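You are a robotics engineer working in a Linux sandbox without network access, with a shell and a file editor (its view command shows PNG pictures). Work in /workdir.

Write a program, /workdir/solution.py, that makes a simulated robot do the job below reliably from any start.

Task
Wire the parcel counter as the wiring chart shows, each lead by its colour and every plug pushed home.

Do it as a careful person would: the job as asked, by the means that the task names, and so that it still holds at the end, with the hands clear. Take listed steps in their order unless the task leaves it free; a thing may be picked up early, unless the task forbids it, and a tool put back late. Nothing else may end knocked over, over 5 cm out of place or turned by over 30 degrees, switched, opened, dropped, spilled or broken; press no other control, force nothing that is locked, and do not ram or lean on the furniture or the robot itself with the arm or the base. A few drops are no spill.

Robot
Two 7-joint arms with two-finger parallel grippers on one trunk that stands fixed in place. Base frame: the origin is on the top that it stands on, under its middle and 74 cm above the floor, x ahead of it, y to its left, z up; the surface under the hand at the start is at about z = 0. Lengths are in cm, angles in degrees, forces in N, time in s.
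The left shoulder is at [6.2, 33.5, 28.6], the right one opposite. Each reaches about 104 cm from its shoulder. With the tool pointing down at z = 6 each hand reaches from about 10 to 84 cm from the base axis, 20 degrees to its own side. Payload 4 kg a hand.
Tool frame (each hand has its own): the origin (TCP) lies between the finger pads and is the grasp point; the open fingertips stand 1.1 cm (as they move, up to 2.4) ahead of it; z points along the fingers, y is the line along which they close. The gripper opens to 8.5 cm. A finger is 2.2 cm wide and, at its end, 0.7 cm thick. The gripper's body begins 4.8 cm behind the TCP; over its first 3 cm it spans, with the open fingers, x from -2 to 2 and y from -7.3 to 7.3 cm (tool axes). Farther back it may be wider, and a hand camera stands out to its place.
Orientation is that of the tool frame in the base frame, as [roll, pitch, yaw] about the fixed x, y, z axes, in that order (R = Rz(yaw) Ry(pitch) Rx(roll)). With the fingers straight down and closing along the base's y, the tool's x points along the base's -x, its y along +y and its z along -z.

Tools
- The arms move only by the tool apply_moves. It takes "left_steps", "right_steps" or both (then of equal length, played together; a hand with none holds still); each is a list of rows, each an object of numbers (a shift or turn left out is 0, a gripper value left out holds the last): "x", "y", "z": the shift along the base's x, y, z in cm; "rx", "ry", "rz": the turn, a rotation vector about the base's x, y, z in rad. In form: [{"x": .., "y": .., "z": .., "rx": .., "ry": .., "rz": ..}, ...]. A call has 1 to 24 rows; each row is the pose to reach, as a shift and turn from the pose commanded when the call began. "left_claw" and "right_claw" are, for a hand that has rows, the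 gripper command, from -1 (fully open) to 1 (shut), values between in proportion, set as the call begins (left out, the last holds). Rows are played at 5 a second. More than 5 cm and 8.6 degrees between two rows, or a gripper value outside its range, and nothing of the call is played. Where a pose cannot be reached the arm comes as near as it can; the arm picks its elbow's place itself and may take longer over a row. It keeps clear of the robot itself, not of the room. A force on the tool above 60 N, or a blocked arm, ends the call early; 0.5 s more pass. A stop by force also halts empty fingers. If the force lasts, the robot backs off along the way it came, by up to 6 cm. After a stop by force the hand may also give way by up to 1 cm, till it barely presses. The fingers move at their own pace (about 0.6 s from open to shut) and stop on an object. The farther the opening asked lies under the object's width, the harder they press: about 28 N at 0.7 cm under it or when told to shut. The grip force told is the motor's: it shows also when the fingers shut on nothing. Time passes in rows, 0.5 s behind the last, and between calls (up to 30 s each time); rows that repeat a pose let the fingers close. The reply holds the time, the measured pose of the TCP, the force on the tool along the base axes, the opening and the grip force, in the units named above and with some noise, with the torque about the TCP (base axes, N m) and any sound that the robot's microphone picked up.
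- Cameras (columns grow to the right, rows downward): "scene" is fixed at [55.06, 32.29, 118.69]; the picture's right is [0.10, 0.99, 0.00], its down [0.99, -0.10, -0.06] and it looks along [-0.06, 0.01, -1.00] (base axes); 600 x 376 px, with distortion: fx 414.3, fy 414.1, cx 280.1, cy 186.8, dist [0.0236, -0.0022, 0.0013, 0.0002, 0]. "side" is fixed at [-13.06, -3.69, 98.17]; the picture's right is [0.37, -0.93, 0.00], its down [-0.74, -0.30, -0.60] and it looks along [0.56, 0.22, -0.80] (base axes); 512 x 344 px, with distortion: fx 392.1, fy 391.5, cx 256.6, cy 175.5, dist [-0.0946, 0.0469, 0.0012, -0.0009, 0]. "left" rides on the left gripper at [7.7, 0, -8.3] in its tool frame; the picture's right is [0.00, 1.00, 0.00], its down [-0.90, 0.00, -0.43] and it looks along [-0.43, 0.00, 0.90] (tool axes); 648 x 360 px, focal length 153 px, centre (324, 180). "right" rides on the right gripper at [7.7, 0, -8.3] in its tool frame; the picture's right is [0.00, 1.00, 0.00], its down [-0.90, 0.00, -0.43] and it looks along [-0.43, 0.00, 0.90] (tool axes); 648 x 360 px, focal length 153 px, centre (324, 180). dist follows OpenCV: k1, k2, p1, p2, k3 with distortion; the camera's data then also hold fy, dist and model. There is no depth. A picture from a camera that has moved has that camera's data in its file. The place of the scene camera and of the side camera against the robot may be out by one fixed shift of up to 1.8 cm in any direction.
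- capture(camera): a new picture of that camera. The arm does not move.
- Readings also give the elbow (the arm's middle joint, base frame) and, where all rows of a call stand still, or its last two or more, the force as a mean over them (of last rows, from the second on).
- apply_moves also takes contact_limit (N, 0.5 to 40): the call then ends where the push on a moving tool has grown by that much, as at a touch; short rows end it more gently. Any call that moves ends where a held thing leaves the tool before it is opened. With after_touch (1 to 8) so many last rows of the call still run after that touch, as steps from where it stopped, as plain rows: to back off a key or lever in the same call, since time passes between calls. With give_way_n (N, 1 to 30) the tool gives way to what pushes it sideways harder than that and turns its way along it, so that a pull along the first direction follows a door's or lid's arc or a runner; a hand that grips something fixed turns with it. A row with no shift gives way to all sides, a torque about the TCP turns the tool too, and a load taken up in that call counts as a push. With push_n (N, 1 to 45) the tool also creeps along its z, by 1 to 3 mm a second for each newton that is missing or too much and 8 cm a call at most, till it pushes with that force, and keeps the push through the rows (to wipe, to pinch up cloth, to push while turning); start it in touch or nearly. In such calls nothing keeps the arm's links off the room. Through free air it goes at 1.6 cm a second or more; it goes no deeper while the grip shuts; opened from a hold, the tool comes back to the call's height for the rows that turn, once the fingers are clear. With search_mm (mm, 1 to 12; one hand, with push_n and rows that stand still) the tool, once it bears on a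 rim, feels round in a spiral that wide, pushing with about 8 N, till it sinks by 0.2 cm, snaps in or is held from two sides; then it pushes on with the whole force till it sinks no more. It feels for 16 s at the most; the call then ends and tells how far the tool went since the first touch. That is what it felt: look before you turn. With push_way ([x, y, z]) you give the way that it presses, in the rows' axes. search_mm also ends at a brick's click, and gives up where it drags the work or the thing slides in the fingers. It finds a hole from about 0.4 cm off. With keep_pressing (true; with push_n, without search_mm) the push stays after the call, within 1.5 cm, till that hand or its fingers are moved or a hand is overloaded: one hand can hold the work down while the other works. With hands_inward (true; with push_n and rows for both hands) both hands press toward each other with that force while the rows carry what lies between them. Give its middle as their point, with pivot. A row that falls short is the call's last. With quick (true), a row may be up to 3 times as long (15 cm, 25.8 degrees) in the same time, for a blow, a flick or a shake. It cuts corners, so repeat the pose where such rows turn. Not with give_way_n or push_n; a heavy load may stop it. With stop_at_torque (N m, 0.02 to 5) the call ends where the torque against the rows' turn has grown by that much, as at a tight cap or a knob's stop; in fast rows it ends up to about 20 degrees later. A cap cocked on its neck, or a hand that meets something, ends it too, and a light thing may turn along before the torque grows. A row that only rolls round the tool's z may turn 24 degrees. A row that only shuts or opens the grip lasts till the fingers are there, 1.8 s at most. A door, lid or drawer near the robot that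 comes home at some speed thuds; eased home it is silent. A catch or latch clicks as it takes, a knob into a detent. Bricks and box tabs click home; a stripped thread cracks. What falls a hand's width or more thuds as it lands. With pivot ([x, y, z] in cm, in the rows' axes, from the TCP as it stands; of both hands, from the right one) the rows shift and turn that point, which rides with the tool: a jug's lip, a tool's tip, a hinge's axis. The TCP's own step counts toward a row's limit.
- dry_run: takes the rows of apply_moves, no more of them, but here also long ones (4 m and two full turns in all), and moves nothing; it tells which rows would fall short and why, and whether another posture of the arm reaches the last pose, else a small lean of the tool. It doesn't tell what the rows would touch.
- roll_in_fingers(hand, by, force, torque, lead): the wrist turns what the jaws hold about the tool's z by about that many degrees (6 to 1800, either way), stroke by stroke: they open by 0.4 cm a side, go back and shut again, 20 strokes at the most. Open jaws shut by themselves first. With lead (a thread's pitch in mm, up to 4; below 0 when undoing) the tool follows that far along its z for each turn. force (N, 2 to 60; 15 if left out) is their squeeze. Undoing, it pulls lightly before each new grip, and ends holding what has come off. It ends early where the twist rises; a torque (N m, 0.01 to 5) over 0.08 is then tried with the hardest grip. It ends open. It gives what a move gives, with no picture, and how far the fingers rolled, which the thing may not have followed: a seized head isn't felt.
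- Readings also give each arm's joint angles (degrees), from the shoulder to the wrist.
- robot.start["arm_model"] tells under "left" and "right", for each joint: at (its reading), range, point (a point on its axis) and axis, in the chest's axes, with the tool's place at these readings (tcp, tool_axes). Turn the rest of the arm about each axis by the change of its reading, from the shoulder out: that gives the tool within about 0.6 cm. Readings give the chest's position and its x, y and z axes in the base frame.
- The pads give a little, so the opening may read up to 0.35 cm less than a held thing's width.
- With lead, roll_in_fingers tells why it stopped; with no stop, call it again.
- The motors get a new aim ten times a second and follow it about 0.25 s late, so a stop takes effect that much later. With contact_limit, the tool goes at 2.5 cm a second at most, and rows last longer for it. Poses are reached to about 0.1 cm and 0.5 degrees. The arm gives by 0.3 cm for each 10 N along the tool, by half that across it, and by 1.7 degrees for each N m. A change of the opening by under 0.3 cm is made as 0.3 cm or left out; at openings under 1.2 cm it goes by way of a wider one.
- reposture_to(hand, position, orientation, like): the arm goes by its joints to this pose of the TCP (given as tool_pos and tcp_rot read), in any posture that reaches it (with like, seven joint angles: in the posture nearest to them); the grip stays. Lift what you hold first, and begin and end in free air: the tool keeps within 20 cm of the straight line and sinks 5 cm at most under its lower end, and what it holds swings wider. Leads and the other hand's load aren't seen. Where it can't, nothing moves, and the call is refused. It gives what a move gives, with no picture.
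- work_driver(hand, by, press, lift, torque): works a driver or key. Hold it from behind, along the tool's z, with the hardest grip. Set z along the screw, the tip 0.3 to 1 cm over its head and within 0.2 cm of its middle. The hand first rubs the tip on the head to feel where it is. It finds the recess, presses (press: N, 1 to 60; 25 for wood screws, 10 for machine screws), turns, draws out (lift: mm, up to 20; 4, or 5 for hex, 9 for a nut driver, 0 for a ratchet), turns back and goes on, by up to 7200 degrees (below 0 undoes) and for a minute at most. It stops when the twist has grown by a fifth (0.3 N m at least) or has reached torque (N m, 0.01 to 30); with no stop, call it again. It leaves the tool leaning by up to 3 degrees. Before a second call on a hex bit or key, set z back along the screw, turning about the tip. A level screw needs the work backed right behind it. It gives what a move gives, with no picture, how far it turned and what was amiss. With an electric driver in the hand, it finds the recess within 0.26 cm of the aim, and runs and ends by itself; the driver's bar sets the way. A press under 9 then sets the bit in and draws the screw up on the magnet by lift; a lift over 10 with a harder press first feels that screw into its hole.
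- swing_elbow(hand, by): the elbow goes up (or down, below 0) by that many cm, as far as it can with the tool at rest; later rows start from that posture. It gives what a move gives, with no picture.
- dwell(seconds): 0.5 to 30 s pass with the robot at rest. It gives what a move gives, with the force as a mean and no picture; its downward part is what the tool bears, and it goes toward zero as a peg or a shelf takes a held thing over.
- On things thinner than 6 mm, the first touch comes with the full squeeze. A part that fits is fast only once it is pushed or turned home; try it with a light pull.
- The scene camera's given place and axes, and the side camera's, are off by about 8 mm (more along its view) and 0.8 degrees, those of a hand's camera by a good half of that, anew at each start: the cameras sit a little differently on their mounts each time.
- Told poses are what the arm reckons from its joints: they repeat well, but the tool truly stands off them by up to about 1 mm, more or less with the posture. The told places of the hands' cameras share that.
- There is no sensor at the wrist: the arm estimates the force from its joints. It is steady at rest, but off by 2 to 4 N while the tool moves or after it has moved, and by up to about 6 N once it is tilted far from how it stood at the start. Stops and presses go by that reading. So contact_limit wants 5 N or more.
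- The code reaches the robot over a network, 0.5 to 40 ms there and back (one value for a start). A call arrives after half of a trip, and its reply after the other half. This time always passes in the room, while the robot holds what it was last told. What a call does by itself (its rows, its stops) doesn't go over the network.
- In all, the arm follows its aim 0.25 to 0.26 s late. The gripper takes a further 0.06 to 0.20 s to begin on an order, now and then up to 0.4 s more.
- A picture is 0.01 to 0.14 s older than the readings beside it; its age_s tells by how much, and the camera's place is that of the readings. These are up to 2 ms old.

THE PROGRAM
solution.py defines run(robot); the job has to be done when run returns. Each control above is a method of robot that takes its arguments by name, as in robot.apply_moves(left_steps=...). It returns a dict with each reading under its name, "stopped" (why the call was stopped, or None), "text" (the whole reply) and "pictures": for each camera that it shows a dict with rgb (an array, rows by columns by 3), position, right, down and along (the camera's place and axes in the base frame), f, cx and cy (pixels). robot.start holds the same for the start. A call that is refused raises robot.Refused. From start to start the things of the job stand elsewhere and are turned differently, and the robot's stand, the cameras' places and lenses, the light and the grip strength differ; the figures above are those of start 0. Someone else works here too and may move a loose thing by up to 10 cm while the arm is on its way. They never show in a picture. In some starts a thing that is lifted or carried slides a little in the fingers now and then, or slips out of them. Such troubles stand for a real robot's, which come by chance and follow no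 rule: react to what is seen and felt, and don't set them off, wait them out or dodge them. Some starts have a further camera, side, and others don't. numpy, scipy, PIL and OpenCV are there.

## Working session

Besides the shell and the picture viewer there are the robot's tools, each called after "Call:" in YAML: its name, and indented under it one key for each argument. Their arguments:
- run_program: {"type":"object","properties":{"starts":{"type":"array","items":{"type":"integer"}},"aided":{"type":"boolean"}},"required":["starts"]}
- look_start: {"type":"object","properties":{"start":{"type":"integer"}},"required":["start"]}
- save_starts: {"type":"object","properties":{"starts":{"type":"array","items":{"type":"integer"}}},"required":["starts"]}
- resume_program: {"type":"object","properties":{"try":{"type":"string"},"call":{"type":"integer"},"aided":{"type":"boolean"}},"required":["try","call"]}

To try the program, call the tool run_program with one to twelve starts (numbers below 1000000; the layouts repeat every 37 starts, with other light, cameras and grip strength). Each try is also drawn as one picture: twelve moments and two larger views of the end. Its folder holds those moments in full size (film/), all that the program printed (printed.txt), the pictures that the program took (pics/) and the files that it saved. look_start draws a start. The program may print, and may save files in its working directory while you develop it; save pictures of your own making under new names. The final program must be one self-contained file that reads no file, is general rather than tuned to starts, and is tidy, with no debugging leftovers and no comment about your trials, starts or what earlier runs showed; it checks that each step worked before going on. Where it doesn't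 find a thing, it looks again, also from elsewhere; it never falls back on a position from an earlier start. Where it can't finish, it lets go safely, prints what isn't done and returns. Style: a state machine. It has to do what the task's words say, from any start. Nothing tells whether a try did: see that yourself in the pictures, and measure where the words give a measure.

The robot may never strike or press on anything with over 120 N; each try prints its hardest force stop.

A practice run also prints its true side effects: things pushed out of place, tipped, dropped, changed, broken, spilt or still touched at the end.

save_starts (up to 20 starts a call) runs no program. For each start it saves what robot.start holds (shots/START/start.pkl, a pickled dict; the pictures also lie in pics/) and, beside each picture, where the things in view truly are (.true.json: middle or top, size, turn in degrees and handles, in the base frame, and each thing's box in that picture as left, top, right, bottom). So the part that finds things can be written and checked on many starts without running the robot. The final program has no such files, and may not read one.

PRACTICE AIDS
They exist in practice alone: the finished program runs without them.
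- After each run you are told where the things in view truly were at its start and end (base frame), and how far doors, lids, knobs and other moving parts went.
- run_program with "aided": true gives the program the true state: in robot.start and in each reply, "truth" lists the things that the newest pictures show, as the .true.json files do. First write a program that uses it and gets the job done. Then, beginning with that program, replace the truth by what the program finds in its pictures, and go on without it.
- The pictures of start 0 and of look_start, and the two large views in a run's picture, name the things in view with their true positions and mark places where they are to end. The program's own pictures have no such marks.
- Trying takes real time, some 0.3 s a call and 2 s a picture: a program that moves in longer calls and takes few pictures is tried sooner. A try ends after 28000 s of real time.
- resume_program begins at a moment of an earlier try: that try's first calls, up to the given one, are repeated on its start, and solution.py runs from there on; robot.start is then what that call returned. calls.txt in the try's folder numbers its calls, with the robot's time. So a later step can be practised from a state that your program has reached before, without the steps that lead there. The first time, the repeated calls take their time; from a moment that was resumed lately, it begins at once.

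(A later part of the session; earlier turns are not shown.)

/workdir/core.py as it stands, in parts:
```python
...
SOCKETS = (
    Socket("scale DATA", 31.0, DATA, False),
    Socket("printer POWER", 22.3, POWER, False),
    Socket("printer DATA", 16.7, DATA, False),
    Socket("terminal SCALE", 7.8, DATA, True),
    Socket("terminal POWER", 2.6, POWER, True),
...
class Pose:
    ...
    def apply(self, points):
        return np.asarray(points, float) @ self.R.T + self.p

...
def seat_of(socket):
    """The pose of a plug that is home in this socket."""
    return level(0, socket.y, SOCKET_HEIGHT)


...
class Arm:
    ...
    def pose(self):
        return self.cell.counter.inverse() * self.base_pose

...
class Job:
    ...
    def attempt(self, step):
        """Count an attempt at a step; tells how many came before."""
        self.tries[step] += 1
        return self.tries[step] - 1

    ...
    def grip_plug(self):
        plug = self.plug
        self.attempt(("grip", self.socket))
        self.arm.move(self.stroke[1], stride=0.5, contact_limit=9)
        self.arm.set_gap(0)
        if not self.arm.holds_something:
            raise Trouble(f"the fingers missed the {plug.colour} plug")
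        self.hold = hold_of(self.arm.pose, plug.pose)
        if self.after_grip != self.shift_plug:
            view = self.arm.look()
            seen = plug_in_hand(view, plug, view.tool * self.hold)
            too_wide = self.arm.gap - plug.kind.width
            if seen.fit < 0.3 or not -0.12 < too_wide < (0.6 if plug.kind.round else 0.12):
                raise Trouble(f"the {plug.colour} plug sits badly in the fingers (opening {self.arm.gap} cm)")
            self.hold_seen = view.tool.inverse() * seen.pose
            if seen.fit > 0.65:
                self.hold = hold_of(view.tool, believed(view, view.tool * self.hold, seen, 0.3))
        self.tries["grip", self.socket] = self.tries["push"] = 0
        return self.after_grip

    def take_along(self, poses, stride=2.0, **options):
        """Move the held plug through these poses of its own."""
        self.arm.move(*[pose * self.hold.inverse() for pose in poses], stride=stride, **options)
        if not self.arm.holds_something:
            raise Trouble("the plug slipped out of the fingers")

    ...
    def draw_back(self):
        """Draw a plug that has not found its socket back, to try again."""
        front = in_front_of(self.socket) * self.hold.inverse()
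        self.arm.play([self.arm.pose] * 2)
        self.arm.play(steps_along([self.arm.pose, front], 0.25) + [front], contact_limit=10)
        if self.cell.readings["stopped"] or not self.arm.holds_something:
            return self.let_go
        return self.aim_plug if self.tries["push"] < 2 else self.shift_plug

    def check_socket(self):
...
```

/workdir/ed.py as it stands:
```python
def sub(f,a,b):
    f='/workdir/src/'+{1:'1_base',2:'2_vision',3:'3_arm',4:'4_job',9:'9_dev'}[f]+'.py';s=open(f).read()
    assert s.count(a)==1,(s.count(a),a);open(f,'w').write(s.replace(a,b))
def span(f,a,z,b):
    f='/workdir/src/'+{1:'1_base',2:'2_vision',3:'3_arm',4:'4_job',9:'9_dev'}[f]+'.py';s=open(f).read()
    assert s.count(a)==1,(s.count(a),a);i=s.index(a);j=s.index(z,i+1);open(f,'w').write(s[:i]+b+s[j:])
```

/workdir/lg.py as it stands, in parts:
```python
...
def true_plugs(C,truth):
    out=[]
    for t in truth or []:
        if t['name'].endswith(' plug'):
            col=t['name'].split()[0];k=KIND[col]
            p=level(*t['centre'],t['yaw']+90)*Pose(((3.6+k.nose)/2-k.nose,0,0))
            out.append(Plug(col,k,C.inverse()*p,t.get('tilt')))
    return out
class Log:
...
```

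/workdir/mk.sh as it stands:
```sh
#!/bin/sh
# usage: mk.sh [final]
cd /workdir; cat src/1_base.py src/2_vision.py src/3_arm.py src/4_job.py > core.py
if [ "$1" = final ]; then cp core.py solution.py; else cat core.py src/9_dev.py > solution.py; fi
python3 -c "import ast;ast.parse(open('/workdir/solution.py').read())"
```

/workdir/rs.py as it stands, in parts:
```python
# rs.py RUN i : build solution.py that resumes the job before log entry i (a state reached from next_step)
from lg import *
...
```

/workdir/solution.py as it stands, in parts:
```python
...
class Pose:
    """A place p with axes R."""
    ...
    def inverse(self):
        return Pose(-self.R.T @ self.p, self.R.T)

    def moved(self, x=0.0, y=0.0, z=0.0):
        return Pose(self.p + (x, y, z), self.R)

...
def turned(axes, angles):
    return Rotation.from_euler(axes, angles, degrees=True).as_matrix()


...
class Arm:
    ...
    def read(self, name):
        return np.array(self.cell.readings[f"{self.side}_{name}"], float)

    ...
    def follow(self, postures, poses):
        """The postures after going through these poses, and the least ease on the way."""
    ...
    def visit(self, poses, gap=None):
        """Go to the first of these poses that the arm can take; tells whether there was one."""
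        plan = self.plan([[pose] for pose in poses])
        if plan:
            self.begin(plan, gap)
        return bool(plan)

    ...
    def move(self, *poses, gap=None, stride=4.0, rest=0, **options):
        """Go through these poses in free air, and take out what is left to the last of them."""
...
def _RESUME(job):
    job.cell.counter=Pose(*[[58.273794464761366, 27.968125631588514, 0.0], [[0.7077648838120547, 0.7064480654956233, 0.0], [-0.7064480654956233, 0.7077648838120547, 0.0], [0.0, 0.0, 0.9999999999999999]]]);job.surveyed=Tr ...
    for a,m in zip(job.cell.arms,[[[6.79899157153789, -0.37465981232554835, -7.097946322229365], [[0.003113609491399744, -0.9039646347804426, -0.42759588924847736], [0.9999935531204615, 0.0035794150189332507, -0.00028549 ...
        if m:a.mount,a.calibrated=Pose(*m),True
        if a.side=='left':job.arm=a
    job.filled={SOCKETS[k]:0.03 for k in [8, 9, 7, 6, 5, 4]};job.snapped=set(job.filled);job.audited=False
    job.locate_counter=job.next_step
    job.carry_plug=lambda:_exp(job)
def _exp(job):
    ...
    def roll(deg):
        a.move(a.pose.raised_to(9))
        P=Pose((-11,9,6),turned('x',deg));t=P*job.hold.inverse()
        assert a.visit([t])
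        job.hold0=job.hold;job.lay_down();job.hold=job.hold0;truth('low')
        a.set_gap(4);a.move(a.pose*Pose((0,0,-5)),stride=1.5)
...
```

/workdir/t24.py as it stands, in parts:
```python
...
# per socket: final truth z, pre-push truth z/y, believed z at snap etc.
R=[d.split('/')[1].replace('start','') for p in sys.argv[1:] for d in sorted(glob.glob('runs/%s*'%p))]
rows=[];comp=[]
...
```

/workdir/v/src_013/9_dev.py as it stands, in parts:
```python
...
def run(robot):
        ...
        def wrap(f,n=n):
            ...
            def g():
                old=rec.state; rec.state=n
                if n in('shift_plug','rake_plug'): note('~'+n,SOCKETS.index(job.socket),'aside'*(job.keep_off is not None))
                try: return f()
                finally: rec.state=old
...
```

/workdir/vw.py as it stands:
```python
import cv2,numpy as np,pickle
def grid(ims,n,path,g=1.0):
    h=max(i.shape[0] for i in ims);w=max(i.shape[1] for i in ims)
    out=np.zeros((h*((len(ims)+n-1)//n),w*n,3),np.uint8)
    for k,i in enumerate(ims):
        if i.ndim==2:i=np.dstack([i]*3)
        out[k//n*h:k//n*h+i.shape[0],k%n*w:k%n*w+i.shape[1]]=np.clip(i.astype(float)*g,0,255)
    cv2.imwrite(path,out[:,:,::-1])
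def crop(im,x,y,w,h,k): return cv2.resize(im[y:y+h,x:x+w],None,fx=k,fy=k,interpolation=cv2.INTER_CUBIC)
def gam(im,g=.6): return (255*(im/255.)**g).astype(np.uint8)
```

```bash
cd /workdir && python3 lg.py 014_38 | cut -c1-150 | head -5; python3 lg.py 014_38 0 45 | cut -c1-130 | grep -v captu
```

```text
== 014_38
[18] <lambda>: reposture_to was refused: it found no way there; nothing moved
[54] <lambda>: stopped in row 8 (left hand): the arm was blocked (hand on something outside); the commanded pose is now the measured on
[89] <lambda>: stopped in row 9 (left hand): the arm was blocked (hand on something outside); the commanded pose is now the measured on
[106] Traceback (most recent call last):
1 l choose_plug None apply {'left_steps': 7, 'left_claw': 0.29} [-8.06 19.78 19.97] h0 F [1. 2. 3.] 2.99   
6 l inspect_plug 2 apply {'left_steps': 8, 'left_claw': 0.36} [-13.47   6.17   7.76] h38 F [0. 2. 2.] 2.67   
9 l plan_grip 2 apply {'left_steps': 3} [-12.1    7.32   6.7 ] h36 F [-0.  2.  1.] 2.67   
10 l grip_plug 2 apply {'left_steps': 8, 'contact_limit': 9} [-12.12   7.32   2.69] h36 F [1. 3. 4.] 2.67   
11 l grip_plug 2 apply {'left_steps': 4, 'left_claw': 1.0} [-12.12   7.32   2.69] h36 F [1. 2. 5.] 1.8   
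13 l None 2 apply {'left_steps': 2} [-12.19   7.26   9.06] h36 F [-1.  4. -0.] 1.8   
15 l None 2 apply {'left_steps': 5} [-12.25   7.26  27.95] h36 F [ 1.  1. -0.] 1.8   
16 l None 2 repos {} [12.36 14.45 36.96] h12 F [-1. -1. -5.] 1.8   
17 l None 2 repos {} [12.36 14.45 36.96] h12 F [-1. -1. -5.] 1.8  it found no way there; nothing moved 
18 l lay_down 2 apply {'left_steps': 24, 'contact_limit': 6} [12.38 14.43 22.79] h12 F [ 0.  3. -0.] 1.8   
19 l let_go 2 apply {'left_steps': 4, 'left_claw': 0.36} [12.38 14.43 22.79] h12 F [ 0.  3. -0.] 2.67   ['heard: thud']
20 l let_go 2 apply {'left_steps': 6} [ 9.79 13.62 26.98] h12 F [ 2.  3. -1.] 2.67   
22 l choose_plug 2 apply {'left_steps': 9, 'left_claw': 0.29} [-8.06 19.81 20.1 ] h0 F [2. 1. 1.] 2.99   
25 l inspect_plug 1 apply {'left_steps': 3} [-11.93  13.66  28.04] h-0 F [-2.  3.  2.] 2.99   
26 l inspect_plug 1 repos {} [-12.08  13.65  27.75] h-52 F [1. 1. 3.] 2.99   
27 l inspect_plug 1 repos {} [-12.29  13.71  27.72] h-104 F [-0.  1.  0.] 2.99   
28 l inspect_plug 1 repos {} [-12.36  13.75  27.68] h-156 F [1. 2. 2.] 2.99   
29 l inspect_plug 1 repos {} [-12.52  13.87  27.78] h151 F [1. 2. 2.] 2.99   
30 l inspect_plug 1 repos {} [-12.64  14.09  27.98] h99 F [-1. -0.  1.] 2.99   
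31 l inspect_plug 1 apply {'left_steps': 7, 'left_claw': 0.48} [-11.34  16.29   7.94] h99 F [0. 2. 3.] 2.2   
35 l plan_grip 1 apply {'left_steps': 6} [-12.68  14.    28.02] h99 F [-0.  3.  1.] 2.2   
36 l plan_grip 1 repos {} [11.99 22.09 41.58] h-180 F [1. 1. 0.] 2.2   
37 l plan_grip 1 repos {} [ 7.16 37.75 54.81] h-121 F [ 3. -1. -0.] 2.2   
38 l plan_grip 1 repos {} [-9.08 39.33 41.44] h48 F [1. 1. 1.] 2.2   
39 l plan_grip 1 repos {} [-12.45  13.81  28.  ] h99 F [0. 1. 2.] 2.2   
40 l plan_grip 1 apply {'left_steps': 7} [-11.24  15.76   6.72] h99 F [0. 3. 1.] 2.2   
41 l grip_plug 1 apply {'left_steps': 8, 'contact_limit': 9} [-11.3   15.88   2.76] h99 F [-2.  1.  2.] 2.2   
42 l grip_plug 1 apply {'left_steps': 4, 'left_claw': 1.0} [-11.3   15.88   2.75] h99 F [-2.  1.  2.] 1.28   
44 l None 1 apply {'left_steps': 2} [-11.32  15.86   9.  ] h99 F [-0.  3. -1.] 1.28   
```

```bash
cd /workdir && python3 - <<'EOF'
s=open('solution.py').read()
s=s.replace('''        P=Pose((-11,9,6),turned('x',deg));t=P*job.hold.inverse()
        assert a.visit([t])
''','''        O=[(h,d,Pose((-11,9,6),turned('ZX',(h,d)))*job.hold.inverse()) for d in (deg,-deg) for h in (0,30,-30,-60,60) if d*getattr(job,'dir',d)>0]
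        E=[a.follow(a.posture,[a.pose,t,t.moved(z=-3)])[1][0] for h,d,t in O];h,d,t=O[int(np.argmax(E))];job.dir=d;out('roll %s %s %s\\n'%(h,d,np.round(E,1)))
        a.move(t)
''').replace('job.carry_plug=lambda:_exp(job)','job.carry_plug=lambda:_exp(job);job.recover=lambda:None')
open('solution.py','w').write(s)
EOF
```

```text
(no output)
```

Call:
resume_program:
  try: "013_start38"
  call: 179
  aided: true

```text
start 38: the program ran to its end; ended at 268 s after 63 calls; force stops 0; side effects: green lead a is still touched; picture: runs/015_start38/film.png
truly, at the start (base frame, cm): yellow lead middle [67.8, 63.7, 0.3]; yellow plug middle [78.6, 63.1, 0.6], turned -108.0 degrees; yellow plug middle [76.9, 57.8, 0.6], turned -108.0 degrees; red lead middle [53.4, 52.7, 0.3]; red plug middle [63.9, 51.3, 0.7], turned -109.0 degrees; red plug middle [62.2, 46.1, 0.7], turned -115.0 degrees; green lead middle [45.1, 40.5, 0.3]; green plug middle [55.4, 41.6, 0.6], turned -98.0 degrees; green plug middle [55.4, 36.8, 0.6], turned -103.0 degrees; blue lead middle [31.8, 31.3, 0.3]; blue plug middle [42.6, 29.0, 0.7], turned -116.0 degrees; blue plug middle [40.1, 24.0, 0.7], turned -116.0 degrees; orange lead middle [18.9, 20.8, 0.3]; orange plug middle [26.5, 12.9, 0.7], turned -151.0 degrees; orange plug middle [21.6, 10.2, 0.7], turned -151.0 degrees
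truly, at the end (base frame, cm): yellow lead middle [67.8, 63.7, 0.3]; yellow plug middle [78.6, 63.1, 0.6], turned -108.0 degrees; yellow plug middle [76.9, 57.8, 0.6], turned -108.0 degrees; red lead middle [51.5, 43.2, 1.0]; red plug middle [63.3, 50.8, 0.7], turned -78.0 degrees; red plug middle [59.2, 30.7, 3.0], turned -135.0 degrees; green lead middle [46.1, 36.3, 0.9]; green plug middle [56.3, 38.8, 0.6], turned -101.0 degrees; green plug middle [55.5, 27.1, 3.0], turned -135.0 degrees; blue lead middle [41.0, 27.1, 1.3]; blue plug middle [52.0, 23.2, 3.0], turned -135.0 degrees; blue plug middle [45.3, 16.5, 3.0], turned -135.0 degrees; orange lead middle [29.8, 16.0, 1.3]; orange plug middle [40.8, 12.0, 3.0], turned -135.0 degrees; orange plug middle [33.5, 4.7, 3.0], turned -135.0 degrees
roll 60 -70 [-0.1 -0.5 -0.3  0.6 -0.3 -9.   0.7 -9.  -0.7  1. ]
low [-11.7   7.8   3.3] h61 {'size': [1.8, 1.2, 4.5], 'tilt': 90} gap 1.80
rolled once [-10.2   7.    0.6] h44 {'size': [1.8, 1.2, 4.5], 'tilt': 90} gap 2.99
gripped [-10.3   6.9   0.6] h43 {'size': [1.8, 1.2, 4.5], 'tilt': 91} gap 1.80
roll 60 -70 [-9.   0.7 -9.  -0.8  1. ]
low [-12.    7.4   3.5] h59 {'size': [1.8, 1.2, 4.5], 'tilt': 91} gap 1.80
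rolled twice [-10.6   6.8   0.6] h45 {'size': [1.8, 1.2, 4.5], 'tilt': 90} gap 2.99
gripped [-10.6   6.8   0.6] h44 {'size': [1.8, 1.2, 4.5], 'tilt': 90} gap 1.80
dropped 1.5 [-10.5   6.7   0.6] h45 {'size': [1.8, 1.2, 4.5], 'tilt': 90} gap 2.99
gripped [-10.5   6.7   0.6] h45 {'size': [1.8, 1.2, 4.5], 'tilt': 90} gap 1.80
dropped 3 [-10.1   6.6   0.6] h43 {'size': [1.8, 1.2, 4.5], 'tilt': 90} gap 2.99
gripped [-10.1   6.6   0.6] h43 {'size': [1.8, 1.2, 4.5], 'tilt': 90} gap 1.80
dropped 5 [-9.   6.3  0.6] h35 {'size': [1.8, 1.2, 4.5], 'tilt': 90} gap 2.99
gripped [-9.   6.3  0.6] h34 {'size': [1.8, 1.2, 4.5], 'tilt': 91} gap 1.80
1 notes; [63] Not done, no plug is home in: scale DATA, printer POWER, printer DATA, terminal SCALE (120 s real)
```

```bash
cd /workdir && python3 - <<'EOF'
from ed import *
sub(4,'''        if self.after_grip != self.shift_plug:
            view''','''        on_its_side = abs(self.arm.gap - plug.kind.height) < 0.08 and not plug.kind.round
        if self.after_grip == self.carry_plug and (on_its_side or self.tries["misfit", self.socket] >= 2):
            return self.right_plug
        if self.after_grip != self.shift_plug:
            view''')
sub(4,'''    def take_along(''','''    def right_plug(self):
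        """Let go of a twisted plug just over the desk, so that its lead turns it the right way up."""
        self.tries["grip", self.socket] = self.tries["misfit", self.socket] = 0
        self.arm.move(self.arm.pose.moved(z=2.5))
        return self.let_go

    def take_along(''')
sub(4,'''        return self.aim_plug if self.tries["push"] < 2 else self.shift_plug
''','''        if self.tries["push"] < 2:
            return self.aim_plug
        self.attempt(("misfit", self.socket))
        return self.shift_plug
''')
sub(9,"('shift_plug','rake_plug')","('shift_plug','rake_plug','right_plug')")
EOF
./mk.sh; python3 mock.py 4 | cut -c1-300
```

```text
4 [56. 29.] -46 {'dry': 63, 'move': 140, 'pic': 76, 'rep': 7} t266 cpu5 sv6 | L:go_ove9 o0 e1.00* | L:go_ove7 o2 e0.70 | L:go_ove6 o2 e0.62 | L:go_ove1 o0 e1.00* | L:check_9 o0 e1.00* | Every plug is home.
```

Call:
run_program:
  starts: [78,80,82,84,85,86,87,90,91]
  aided: true

```text
start 78: the program ran to its end; ended at 349 s after 308 calls; force stops 0; side effects: none; picture: runs/016_start78/film.png
truly, at the start (base frame, cm): yellow lead middle [58.2, 65.8, 0.3]; yellow plug middle [68.4, 62.2, 0.6], turned -124.0 degrees; yellow plug middle [65.2, 57.6, 0.6], turned -124.0 degrees; red lead middle [57.3, 49.0, 0.3]; red plug middle [65.9, 42.3, 0.7], turned -143.0 degrees; red plug middle [61.4, 39.0, 0.7], turned -143.0 degrees; green lead middle [48.0, 40.1, 0.3]; green plug middle [57.4, 34.8, 0.6], turned -135.0 degrees; green plug middle [53.5, 30.8, 0.6], turned -134.0 degrees; blue lead middle [34.9, 39.0, 0.3]; blue plug middle [41.4, 30.2, 0.7], turned -158.0 degrees; blue plug middle [36.2, 28.1, 0.7], turned -158.0 degrees; orange lead middle [22.2, 16.4, 0.3]; orange plug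 middle [32.2, 11.8, 0.7], turned -130.0 degrees; orange plug middle [28.6, 7.5, 0.7], turned -130.0 degrees
truly, at the end (base frame, cm): yellow lead middle [64.2, 49.2, 1.5]; yellow plug middle [62.9, 34.4, 3.0], turned -135.0 degrees; red lead middle [59.4, 44.9, 1.2]; red plug middle [73.2, 44.6, 3.0], turned -135.0 degrees; red plug middle [59.2, 30.7, 3.0], turned -135.0 degrees; green lead middle [55.3, 40.8, 1.4]; green plug middle [69.2, 40.7, 3.0], turned -135.0 degrees; green plug middle [55.6, 27.1, 3.0], turned -135.0 degrees; blue lead middle [41.0, 27.1, 1.3]; blue plug middle [52.0, 23.2, 3.0], turned -135.0 degrees; blue plug middle [45.3, 16.5, 3.0], turned -135.0 degrees; orange lead middle [29.8, 16.0, 1.3]; orange plug middle [40.8, 12.0, 3.0], turned -135.0 degrees; orange plug middle [33.5, 4.7, 3.0], turned -135.0 degrees
1 notes; [308] Every plug is home. (556 s real)

start 80: the program ran to its end; ended at 435 s after 362 calls; force stops 0; side effects: none; picture: runs/016_start80/film.png
truly, at the start (base frame, cm): yellow lead middle [58.4, 62.0, 0.3]; yellow plug middle [68.5, 58.1, 0.6], turned -126.0 degrees; yellow plug middle [65.3, 53.6, 0.6], turned -126.0 degrees; red lead middle [46.0, 45.7, 0.3]; red plug middle [56.8, 46.8, 0.7], turned -99.0 degrees; red plug middle [56.0, 41.3, 0.7], turned -100.0 degrees; green lead middle [45.9, 36.8, 0.4]; green plug middle [55.9, 32.7, 0.6], turned -128.0 degrees; green plug middle [52.6, 28.2, 0.6], turned -127.0 degrees; blue lead middle [32.1, 28.1, 0.3]; blue plug middle [37.9, 18.8, 0.7], turned -163.0 degrees; blue plug middle [32.5, 17.2, 0.7], turned -163.0 degrees; orange lead middle [19.3, 10.2, 0.3]; orange plug middle [28.7, 4.4, 0.7], turned -137.0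 degrees; orange plug middle [24.6, 0.5, 0.7], turned -137.0 degrees
truly, at the end (base frame, cm): yellow lead middle [60.7, 45.6, 1.4]; yellow plug middle [75.8, 47.3, 3.0], turned -135.0 degrees; yellow plug middle [59.4, 30.9, 3.0], turned -135.0 degrees; red lead middle [55.6, 41.0, 1.2]; red plug middle [69.6, 41.1, 3.0], turned -135.0 degrees; red plug middle [55.7, 27.2, 3.0], turned -135.0 degrees; green lead middle [51.8, 37.4, 1.4]; green plug middle [65.7, 37.2, 3.0], turned -135.0 degrees; green plug middle [52.0, 23.5, 3.0], turned -136.0 degrees; blue lead middle [37.8, 24.0, 1.3]; blue plug middle [48.5, 19.7, 3.0], turned -135.0 degrees; blue plug middle [41.7, 13.0, 3.0], turned -135.0 degrees; orange lead middle [25.9, 12.1, 1.3]; orange plug middle [37.2, 8.5, 3.0], turned -135.0 degrees; orange plug middle [30.0, 1.2, 3.0], turned -135.0 degrees
1 notes; [362] Every plug is home. (553 s real)

start 82: the program ran to its end; ended at 493 s after 458 calls; force stops 0; side effects: none; picture: runs/016_start82/film.png
truly, at the start (base frame, cm): yellow lead middle [61.5, 64.3, 0.3]; yellow plug middle [71.9, 61.2, 0.6], turned -122.0 degrees; yellow plug middle [68.9, 56.4, 0.6], turned -122.0 degrees; red lead middle [50.3, 46.2, 0.3]; red plug middle [61.1, 45.1, 0.7], turned -112.0 degrees; red plug middle [59.1, 39.9, 0.7], turned -110.0 degrees; green lead middle [48.0, 41.6, 0.4]; green plug middle [57.4, 36.1, 0.6], turned -135.0 degrees; green plug middle [53.3, 32.1, 0.6], turned -134.0 degrees; blue lead middle [36.3, 26.0, 0.3]; blue plug middle [40.6, 15.9, 0.7], turned -172.0 degrees; blue plug middle [35.1, 15.0, 0.7], turned -171.0 degrees; orange lead middle [12.5, 20.0, 0.3]; orange plug middle [21.5, 13.6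, 0.7], turned -140.0 degrees; orange plug middle [17.2, 10.1, 0.7], turned -140.0 degrees
truly, at the end (base frame, cm): yellow lead middle [60.7, 45.6, 1.5]; yellow plug middle [75.8, 47.3, 3.0], turned -135.0 degrees; yellow plug middle [59.4, 30.9, 3.0], turned -135.0 degrees; red lead middle [55.6, 41.0, 1.2]; red plug middle [69.6, 41.1, 3.0], turned -135.0 degrees; red plug middle [55.7, 27.2, 3.0], turned -135.0 degrees; green lead middle [51.8, 37.3, 1.4]; green plug middle [65.7, 37.2, 3.0], turned -135.0 degrees; green plug middle [52.0, 23.5, 3.0], turned -135.0 degrees; blue lead middle [37.7, 23.9, 1.3]; blue plug middle [48.5, 19.7, 3.0], turned -135.0 degrees; blue plug middle [41.8, 13.0, 3.0], turned -135.0 degrees; orange lead middle [26.3, 12.5, 1.3]; orange plug middle [37.2, 8.5, 3.0], turned -135.0 degrees; orange plug middle [29.9, 1.2, 3.0], turned -135.0 degrees
13 notes; [458] Every plug is home. (616 s real)

start 84: the program ran to its end; ended at 484 s after 416 calls; force stops 0; side effects: none; picture: runs/016_start84/film.png
truly, at the start (base frame, cm): yellow lead middle [55.5, 51.0, 0.3]; yellow plug middle [65.8, 47.8, 0.6], turned -122.0 degrees; yellow plug middle [62.8, 43.0, 0.6], turned -122.0 degrees; red lead middle [50.3, 43.9, 0.4]; red plug middle [58.2, 36.5, 0.7], turned -149.0 degrees; red plug middle [53.5, 33.6, 0.7], turned -148.0 degrees; green lead middle [33.1, 30.0, 0.3]; green plug middle [43.3, 26.4, 0.6], turned -124.0 degrees; green plug middle [40.2, 21.7, 0.6], turned -124.0 degrees; blue lead middle [23.5, 14.5, 0.3]; blue plug middle [33.5, 10.1, 0.7], turned -129.0 degrees; blue plug middle [30.0, 5.7, 0.7], turned -128.0 degrees; orange lead middle [9.2, 8.8, 0.3]; orange plug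 middle [20.2, 8.2, 0.7], turned -108.0 degrees; orange plug middle [18.5, 2.9, 0.7], turned -108.0 degrees
truly, at the end (base frame, cm): yellow lead middle [57.2, 42.0, 1.2]; yellow plug middle [72.2, 43.7, 3.0], turned -135.0 degrees; yellow plug middle [55.8, 27.3, 3.0], turned -135.0 degrees; red lead middle [52.1, 37.6, 1.3]; red plug middle [66.1, 37.6, 3.0], turned -135.0 degrees; red plug middle [52.2, 23.6, 3.0], turned -135.0 degrees; green lead middle [49.0, 32.9, 3.2]; green plug middle [48.5, 20.0, 3.0], turned -135.0 degrees; green plug middle [62.1, 33.7, 3.1], turned -135.0 degrees; blue lead middle [35.6, 19.5, 1.5]; blue plug middle [38.2, 9.4, 3.0], turned -135.0 degrees; blue plug middle [44.9, 16.2, 3.0], turned -135.0 degrees; orange lead middle [22.4, 8.6, 1.3]; orange plug middle [33.7, 4.9, 3.0], turned -135.0 degrees; orange plug middle [26.4, -2.4, 3.0], turned -135.0 degrees
6 notes; [416] Every plug is home. (628 s real)

start 85: the program ran to its end; ended at 470 s after 404 calls; force stops 0; side effects: none; picture: runs/016_start85/film.png
truly, at the start (base frame, cm): yellow lead middle [63.9, 67.3, 0.3]; yellow plug middle [72.3, 60.5, 0.6], turned -144.0 degrees; yellow plug middle [67.8, 57.2, 0.6], turned -144.0 degrees; red lead middle [59.5, 55.3, 0.3]; red plug middle [67.0, 47.4, 0.7], turned -152.0 degrees; red plug middle [62.1, 44.8, 0.7], turned -152.0 degrees; green lead middle [47.6, 44.9, 0.3]; green plug middle [53.1, 35.6, 0.6], turned -164.0 degrees; green plug middle [47.8, 34.1, 0.6], turned -164.0 degrees; blue lead middle [31.1, 23.1, 0.3]; blue plug middle [41.7, 20.0, 0.7], turned -121.0 degrees; blue plug middle [38.8, 15.2, 0.7], turned -121.0 degrees; orange lead middle [15.6, 10.5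, 0.3]; orange plug middle [26.5, 12.0, 0.7], turned -97.0 degrees; orange plug middle [25.9, 6.5, 0.7], turned -97.0 degrees
truly, at the end (base frame, cm): yellow lead middle [63.6, 48.4, 1.5]; yellow plug middle [79.3, 50.8, 3.0], turned -135.0 degrees; yellow plug middle [62.9, 34.4, 3.0], turned -135.0 degrees; red lead middle [61.2, 46.2, 1.3]; red plug middle [73.2, 44.6, 3.0], turned -135.0 degrees; red plug middle [59.2, 30.7, 3.1], turned -135.0 degrees; green lead middle [55.3, 40.8, 1.4]; green plug middle [69.2, 40.7, 3.0], turned -135.0 degrees; green plug middle [55.5, 27.1, 3.0], turned -135.0 degrees; blue lead middle [41.4, 27.5, 1.3]; blue plug middle [52.0, 23.2, 3.0], turned -135.0 degrees; blue plug middle [45.3, 16.5, 3.0], turned -135.0 degrees; orange lead middle [29.8, 16.0, 1.3]; orange plug middle [40.8, 12.0, 3.0], turned -135.0 degrees; orange plug middle [33.5, 4.7, 3.0], turned -135.0 degrees
10 notes; [404] Every plug is home. (682 s real)

start 86: the program ran to its end; ended at 402 s after 344 calls; force stops 0; side effects: none; picture: runs/016_start86/film.png
truly, at the start (base frame, cm): yellow lead middle [62.5, 62.2, 0.3]; yellow plug middle [72.2, 57.3, 0.6], turned -132.0 degrees; yellow plug middle [68.4, 53.1, 0.6], turned -132.0 degrees; red lead middle [50.1, 55.5, 0.3]; red plug middle [58.4, 48.5, 0.7], turned -145.0 degrees; red plug middle [53.7, 45.3, 0.7], turned -145.0 degrees; green lead middle [48.9, 41.5, 0.3]; green plug middle [60.3, 40.0, 0.6], turned -112.0 degrees; green plug middle [58.2, 34.8, 0.6], turned -112.0 degrees; blue lead middle [34.9, 37.8, 0.3]; blue plug middle [43.8, 31.3, 0.7], turned -140.0 degrees; blue plug middle [39.5, 27.8, 0.7], turned -140.0 degrees; orange lead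 middle [22.8, 24.8, 0.3]; orange plug middle [32.0, 18.8, 0.7], turned -138.0 degrees; orange plug middle [27.9, 15.1, 0.7], turned -138.0 degrees
truly, at the end (base frame, cm): yellow lead middle [64.3, 49.1, 1.3]; yellow plug middle [79.3, 50.8, 3.0], turned -135.0 degrees; yellow plug middle [62.9, 34.4, 3.0], turned -135.0 degrees; red lead middle [60.0, 38.6, 1.9]; red plug middle [59.2, 30.7, 3.0], turned -135.0 degrees; red plug middle [73.1, 44.6, 3.1], turned -135.0 degrees; green lead middle [54.7, 41.0, 1.2]; green plug middle [69.2, 40.7, 3.0], turned -135.0 degrees; green plug middle [55.6, 27.1, 3.0], turned -135.0 degrees; blue lead middle [41.0, 27.1, 1.3]; blue plug middle [52.0, 23.2, 3.0], turned -135.0 degrees; blue plug middle [45.3, 16.5, 3.0], turned -135.0 degrees; orange lead middle [29.5, 15.6, 1.3]; orange plug middle [40.8, 12.0, 3.0], turned -135.0 degrees; orange plug middle [33.5, 4.7, 3.0], turned -135.0 degrees
4 notes; [344] Every plug is home. (527 s real)

start 87: the program ran to its end; ended at 360 s after 339 calls; force stops 0; side effects: none; picture: runs/016_start87/film.png
truly, at the start (base frame, cm): yellow lead middle [60.5, 61.7, 0.3]; yellow plug middle [70.5, 57.4, 0.6], turned -129.0 degrees; yellow plug middle [67.0, 53.0, 0.6], turned -129.0 degrees; red lead middle [55.6, 48.3, 0.3]; red plug middle [65.3, 43.5, 0.7], turned -131.0 degrees; red plug middle [61.6, 39.3, 0.7], turned -131.0 degrees; green lead middle [39.2, 31.5, 0.3]; green plug middle [46.6, 26.6, 0.6], turned -105.0 degrees; green plug middle [45.2, 21.1, 0.6], turned -105.0 degrees; blue lead middle [25.1, 27.3, 0.4]; blue plug middle [36.1, 27.0, 0.7], turned -107.0 degrees; blue plug middle [34.5, 21.7, 0.7], turned -107.0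 degrees; orange lead middle [18.3, 21.2, 0.3]; orange plug middle [27.0, 14.3, 0.7], turned -141.0 degrees; orange plug middle [22.6, 11.1, 0.7], turned -143.0 degrees
truly, at the end (base frame, cm): yellow lead middle [61.1, 45.9, 1.4]; yellow plug middle [75.8, 47.3, 3.0], turned -135.0 degrees; yellow plug middle [59.4, 30.9, 3.0], turned -136.0 degrees; red lead middle [55.3, 40.8, 1.1]; red plug middle [69.6, 41.1, 3.0], turned -135.0 degrees; red plug middle [55.7, 27.2, 3.0], turned -135.0 degrees; green lead middle [54.1, 39.1, 1.7]; green plug middle [65.7, 37.2, 3.0], turned -135.0 degrees; green plug middle [52.0, 23.5, 3.0], turned -135.0 degrees; blue lead middle [36.7, 22.4, 1.3]; blue plug middle [48.5, 19.7, 3.0], turned -135.0 degrees; blue plug middle [41.8, 13.0, 3.0], turned -135.0 degrees; orange lead middle [26.9, 12.9, 1.3]; orange plug middle [37.2, 8.4, 3.0], turned -135.0 degrees; orange plug middle [29.9, 1.2, 3.0], turned -135.0 degrees
2 notes; [339] Every plug is home. (584 s real)

start 90: the program ran to its end; ended at 323 s after 306 calls; force stops 0; side effects: none; picture: runs/016_start90/film.png
truly, at the start (base frame, cm): yellow lead middle [59.1, 66.4, 0.3]; yellow plug middle [69.0, 61.8, 0.6], turned -130.0 degrees; yellow plug middle [65.4, 57.5, 0.6], turned -130.0 degrees; red lead middle [59.4, 53.3, 0.3]; red plug middle [68.6, 45.7, 0.7], turned -142.0 degrees; red plug middle [62.3, 44.2, 0.7], turned -140.0 degrees; green lead middle [51.4, 44.8, 0.4]; green plug middle [60.8, 39.7, 0.6], turned -134.0 degrees; green plug middle [57.0, 35.6, 0.6], turned -133.0 degrees; blue lead middle [28.3, 31.3, 0.3]; blue plug middle [39.3, 31.3, 0.7], turned -104.0 degrees; blue plug middle [37.9, 25.9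, 0.7], turned -104.0 degrees; orange lead middle [19.7, 14.6, 0.3]; orange plug middle [30.2, 11.5, 0.7], turned -121.0 degrees; orange plug middle [27.3, 6.7, 0.7], turned -121.0 degrees
truly, at the end (base frame, cm): yellow lead middle [64.2, 49.2, 1.4]; yellow plug middle [79.3, 50.8, 3.0], turned -135.0 degrees; yellow plug middle [62.9, 34.4, 3.0], turned -135.0 degrees; red lead middle [59.1, 44.5, 1.2]; red plug middle [73.2, 44.6, 3.0], turned -135.0 degrees; red plug middle [59.2, 30.7, 3.0], turned -135.0 degrees; green lead middle [55.4, 40.9, 1.4]; green plug middle [69.2, 40.7, 3.0], turned -135.0 degrees; green plug middle [55.6, 27.1, 3.0], turned -135.0 degrees; blue lead middle [41.0, 27.1, 1.3]; blue plug middle [52.0, 23.2, 3.0], turned -135.0 degrees; blue plug middle [45.3, 16.5, 3.0], turned -135.0 degrees; orange lead middle [29.8, 16.0, 1.3]; orange plug middle [40.8, 12.0, 3.0], turned -135.0 degrees; orange plug middle [33.5, 4.7, 3.0], turned -135.0 degrees
1 notes; [306] Every plug is home. (539 s real)

start 91: the program ran to its end; ended at 441 s after 405 calls; force stops 0; side effects: none; picture: runs/016_start91/film.png
truly, at the start (base frame, cm): yellow lead middle [63.6, 55.0, 0.3]; yellow plug middle [74.2, 52.6, 0.6], turned -118.0 degrees; yellow plug middle [71.6, 47.6, 0.6], turned -118.0 degrees; red lead middle [47.3, 50.3, 0.3]; red plug middle [58.5, 48.5, 0.7], turned -117.0 degrees; red plug middle [55.0, 43.0, 0.7], turned -113.0 degrees; green lead middle [43.7, 39.7, 0.4]; green plug middle [50.3, 30.7, 0.6], turned -155.0 degrees; green plug middle [45.4, 29.4, 0.6], turned -157.0 degrees; blue lead middle [30.0, 23.0, 0.3]; blue plug middle [39.5, 17.6, 0.7], turned -135.0 degrees; blue plug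 middle [35.7, 13.5, 0.7], turned -135.0 degrees; orange lead middle [24.7, 17.7, 0.4]; orange plug middle [29.5, 7.8, 0.7], turned -168.0 degrees; orange plug middle [24.0, 6.7, 0.7], turned -168.0 degrees
truly, at the end (base frame, cm): yellow lead middle [60.9, 45.8, 1.5]; yellow plug middle [75.8, 47.3, 3.0], turned -135.0 degrees; yellow plug middle [59.4, 30.9, 3.0], turned -135.0 degrees; red lead middle [55.7, 41.2, 1.2]; red plug middle [69.6, 41.1, 3.0], turned -135.0 degrees; red plug middle [55.7, 27.2, 3.1], turned -135.0 degrees; green lead middle [51.5, 37.1, 1.3]; green plug middle [65.7, 37.2, 3.0], turned -135.0 degrees; green plug middle [52.0, 23.5, 3.0], turned -135.0 degrees; blue lead middle [36.9, 22.6, 1.3]; blue plug middle [48.5, 19.7, 3.0], turned -135.0 degrees; blue plug middle [41.8, 13.0, 3.0], turned -135.0 degrees; orange lead middle [26.8, 12.7, 1.3]; orange plug middle [37.2, 8.4, 3.0], turned -135.0 degrees; orange plug middle [29.9, 1.2, 3.0], turned -135.0 degrees
6 notes; [405] Every plug is home. (609 s real)
```

```bash
cd /workdir; cat > fin.py <<'EOF'
from lg import *
R=[d.split('/')[1].replace('start','') for p in sys.argv[1:] for d in sorted(glob.glob('runs/%s*'%p))]
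for r in R:
    L=Log(r);C=Pose(*L.log[-1]['job']['counter']);last={}
    for e in L.log:
        for p in true_plugs(C,e.get('reply',{}).get('truth')):
            for s,S in enumerate(SOCKETS):
                if p.colour==WIRING[s] and np.linalg.norm(p.pose.apply((-1.3,0,0))-seat_of(S).apply((-1.3,0,0)))<1.5:last[s]=(e['i'],p.pose.apply((-1.3,0,0))-seat_of(S).apply((-1.3,0,0)),p.pose.heading,p.fit)
    odd=[(s,)+last[s] if s in last else (s,'none') for s in range(10) if s not in last or abs(last[s][1]).max()>.16 or abs(last[s][2])>2 or abs(last[s][3]-90)>2]
    d={}
    for n in L.notes[:-1]:a,b=n.split(' ',1);d.setdefault(b[:90] if 'File' not in b else b,[]).append(a.strip('[]'))
    print('==',r,odd,'; '.join('[%s] %s'%(','.join(v[:6]),k) for k,v in d.items()))
EOF
python3 fin.py 016; python3 t24.py 016
```

```text
== 016_78 [] 
== 016_80 [] 
== 016_82 [] [315,328] The plug of printer POWER is not home.; [322,335] No snap at printer POWER.; [344,357] The plug of printer DATA is not home.; [351,364] No snap at printer DATA.; [387,409] The plug of router LAN is not home.; [403,417] No snap at router LAN.
== 016_84 [(0, 415, array([ 0.21, -0.05, -0.  ]), np.float64(-0.17735610409828606), 90), (2, 415, array([0.1 , 0.04, 0.1 ]), np.float64(-0.17735610409828606), 87)] [96] ~shift_plug 7 aside; [191] ~shift_plug 6 aside; [224] ~shift_plug 5 aside; [277] ~shift_plug 5 ; [330] ~shift_plug 2 aside
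== 016_85 [(1, 403, array([0.17, 0.07, 0.  ]), np.float64(-0.018842937278511804), 90), (4, 403, array([0.09, 0.04, 0.1 ]), np.float64(-0.018842937278511804), 87)] [141] ~shift_plug 5 ; [243] ~shift_plug 4 aside; [284,292] No snap at terminal POWER.; [298] The plug of terminal POWER is not home.; [321,335] The plug of router LAN is not home.; [329,343] No snap at router LAN.
== 016_86 [(0, 343, array([ 0.21, -0.  , -0.  ]), np.float64(-0.17075085315336824), 89), (2, 343, array([ 0.17,  0.02, -0.  ]), np.float64(-0.17075085315336824), 90)] [155] ~shift_plug 4 aside; [188,227] ~shift_plug 4 
== 016_87 [] [184] ~shift_plug 2 aside
== 016_90 [(0, 305, array([0.17, 0.04, 0.  ]), np.float64(-0.04903126677619027), 91), (1, 305, array([0.18, 0.04, 0.  ]), np.float64(-0.04903126677619027), 90)] 
== 016_91 [(4, 404, array([0.02, 0.07, 0.1 ]), np.float64(0.01953929544287492), 87)] [218] ~shift_plug 4 ; [307,322] The plug of printer DATA is not home.; [315,330] No snap at printer DATA.
s n finz  pre dy dz (mean,std)  tilt | bel pre y z | bel end x y z| snap stages
0 9 3.0 [-0.02  0.02] [0.04 0.08] [ 0.01 -0.02] [ 0.08  0.02 -0.04] 1.0 3.0
1 9 3.01 [0.02 0.  ] [0.05 0.05] [ 0.01 -0.01] [-0.05  0.01 -0.01] 1.0 2.2
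2 8 3.0 [-0.03  0.  ] [0.05 0.  ] [-0.01 -0.01] [ 0.04 -0.   -0.01] 1.0 2.9
3 9 3.0 [-0.   -0.01] [0.07 0.06] [ 0.01 -0.02] [ 0.    0.01 -0.01] 1.0 2.2
4 7 3.0 [-0.    0.03] [0.04 0.05] [-0.02 -0.01] [-0.08 -0.01  0.  ] 1.0 2.0
5 9 3.0 [-0.02  0.01] [0.07 0.03] [ 0.01 -0.01] [ 0.05  0.01 -0.02] 1.0 2.0
6 9 3.0 [0.01 0.03] [0.02 0.07] [0.01 0.02] [ 0.06 -0.   -0.02] 1.0 2.1
7 9 3.0 [0. 0.] [0.05 0.  ] [0. 0.] [ 0.06 -0.   -0.01] 1.0 2.0
8 9 3.0 [0.   0.01] [0.06 0.03] [ 0.   -0.01] [ 0.03 -0.01 -0.01] 1.0 2.0
9 9 3.0 [-0.01  0.  ] [0.04 0.  ] [-0.   -0.02] [ 0.04 -0.   -0.01] 1.0 2.0
[[  4.   -44.98   3.1    0.07   0.2   79.     0.02   0.05  -0.51   0.01   0.07   0.     3.  ]]
```

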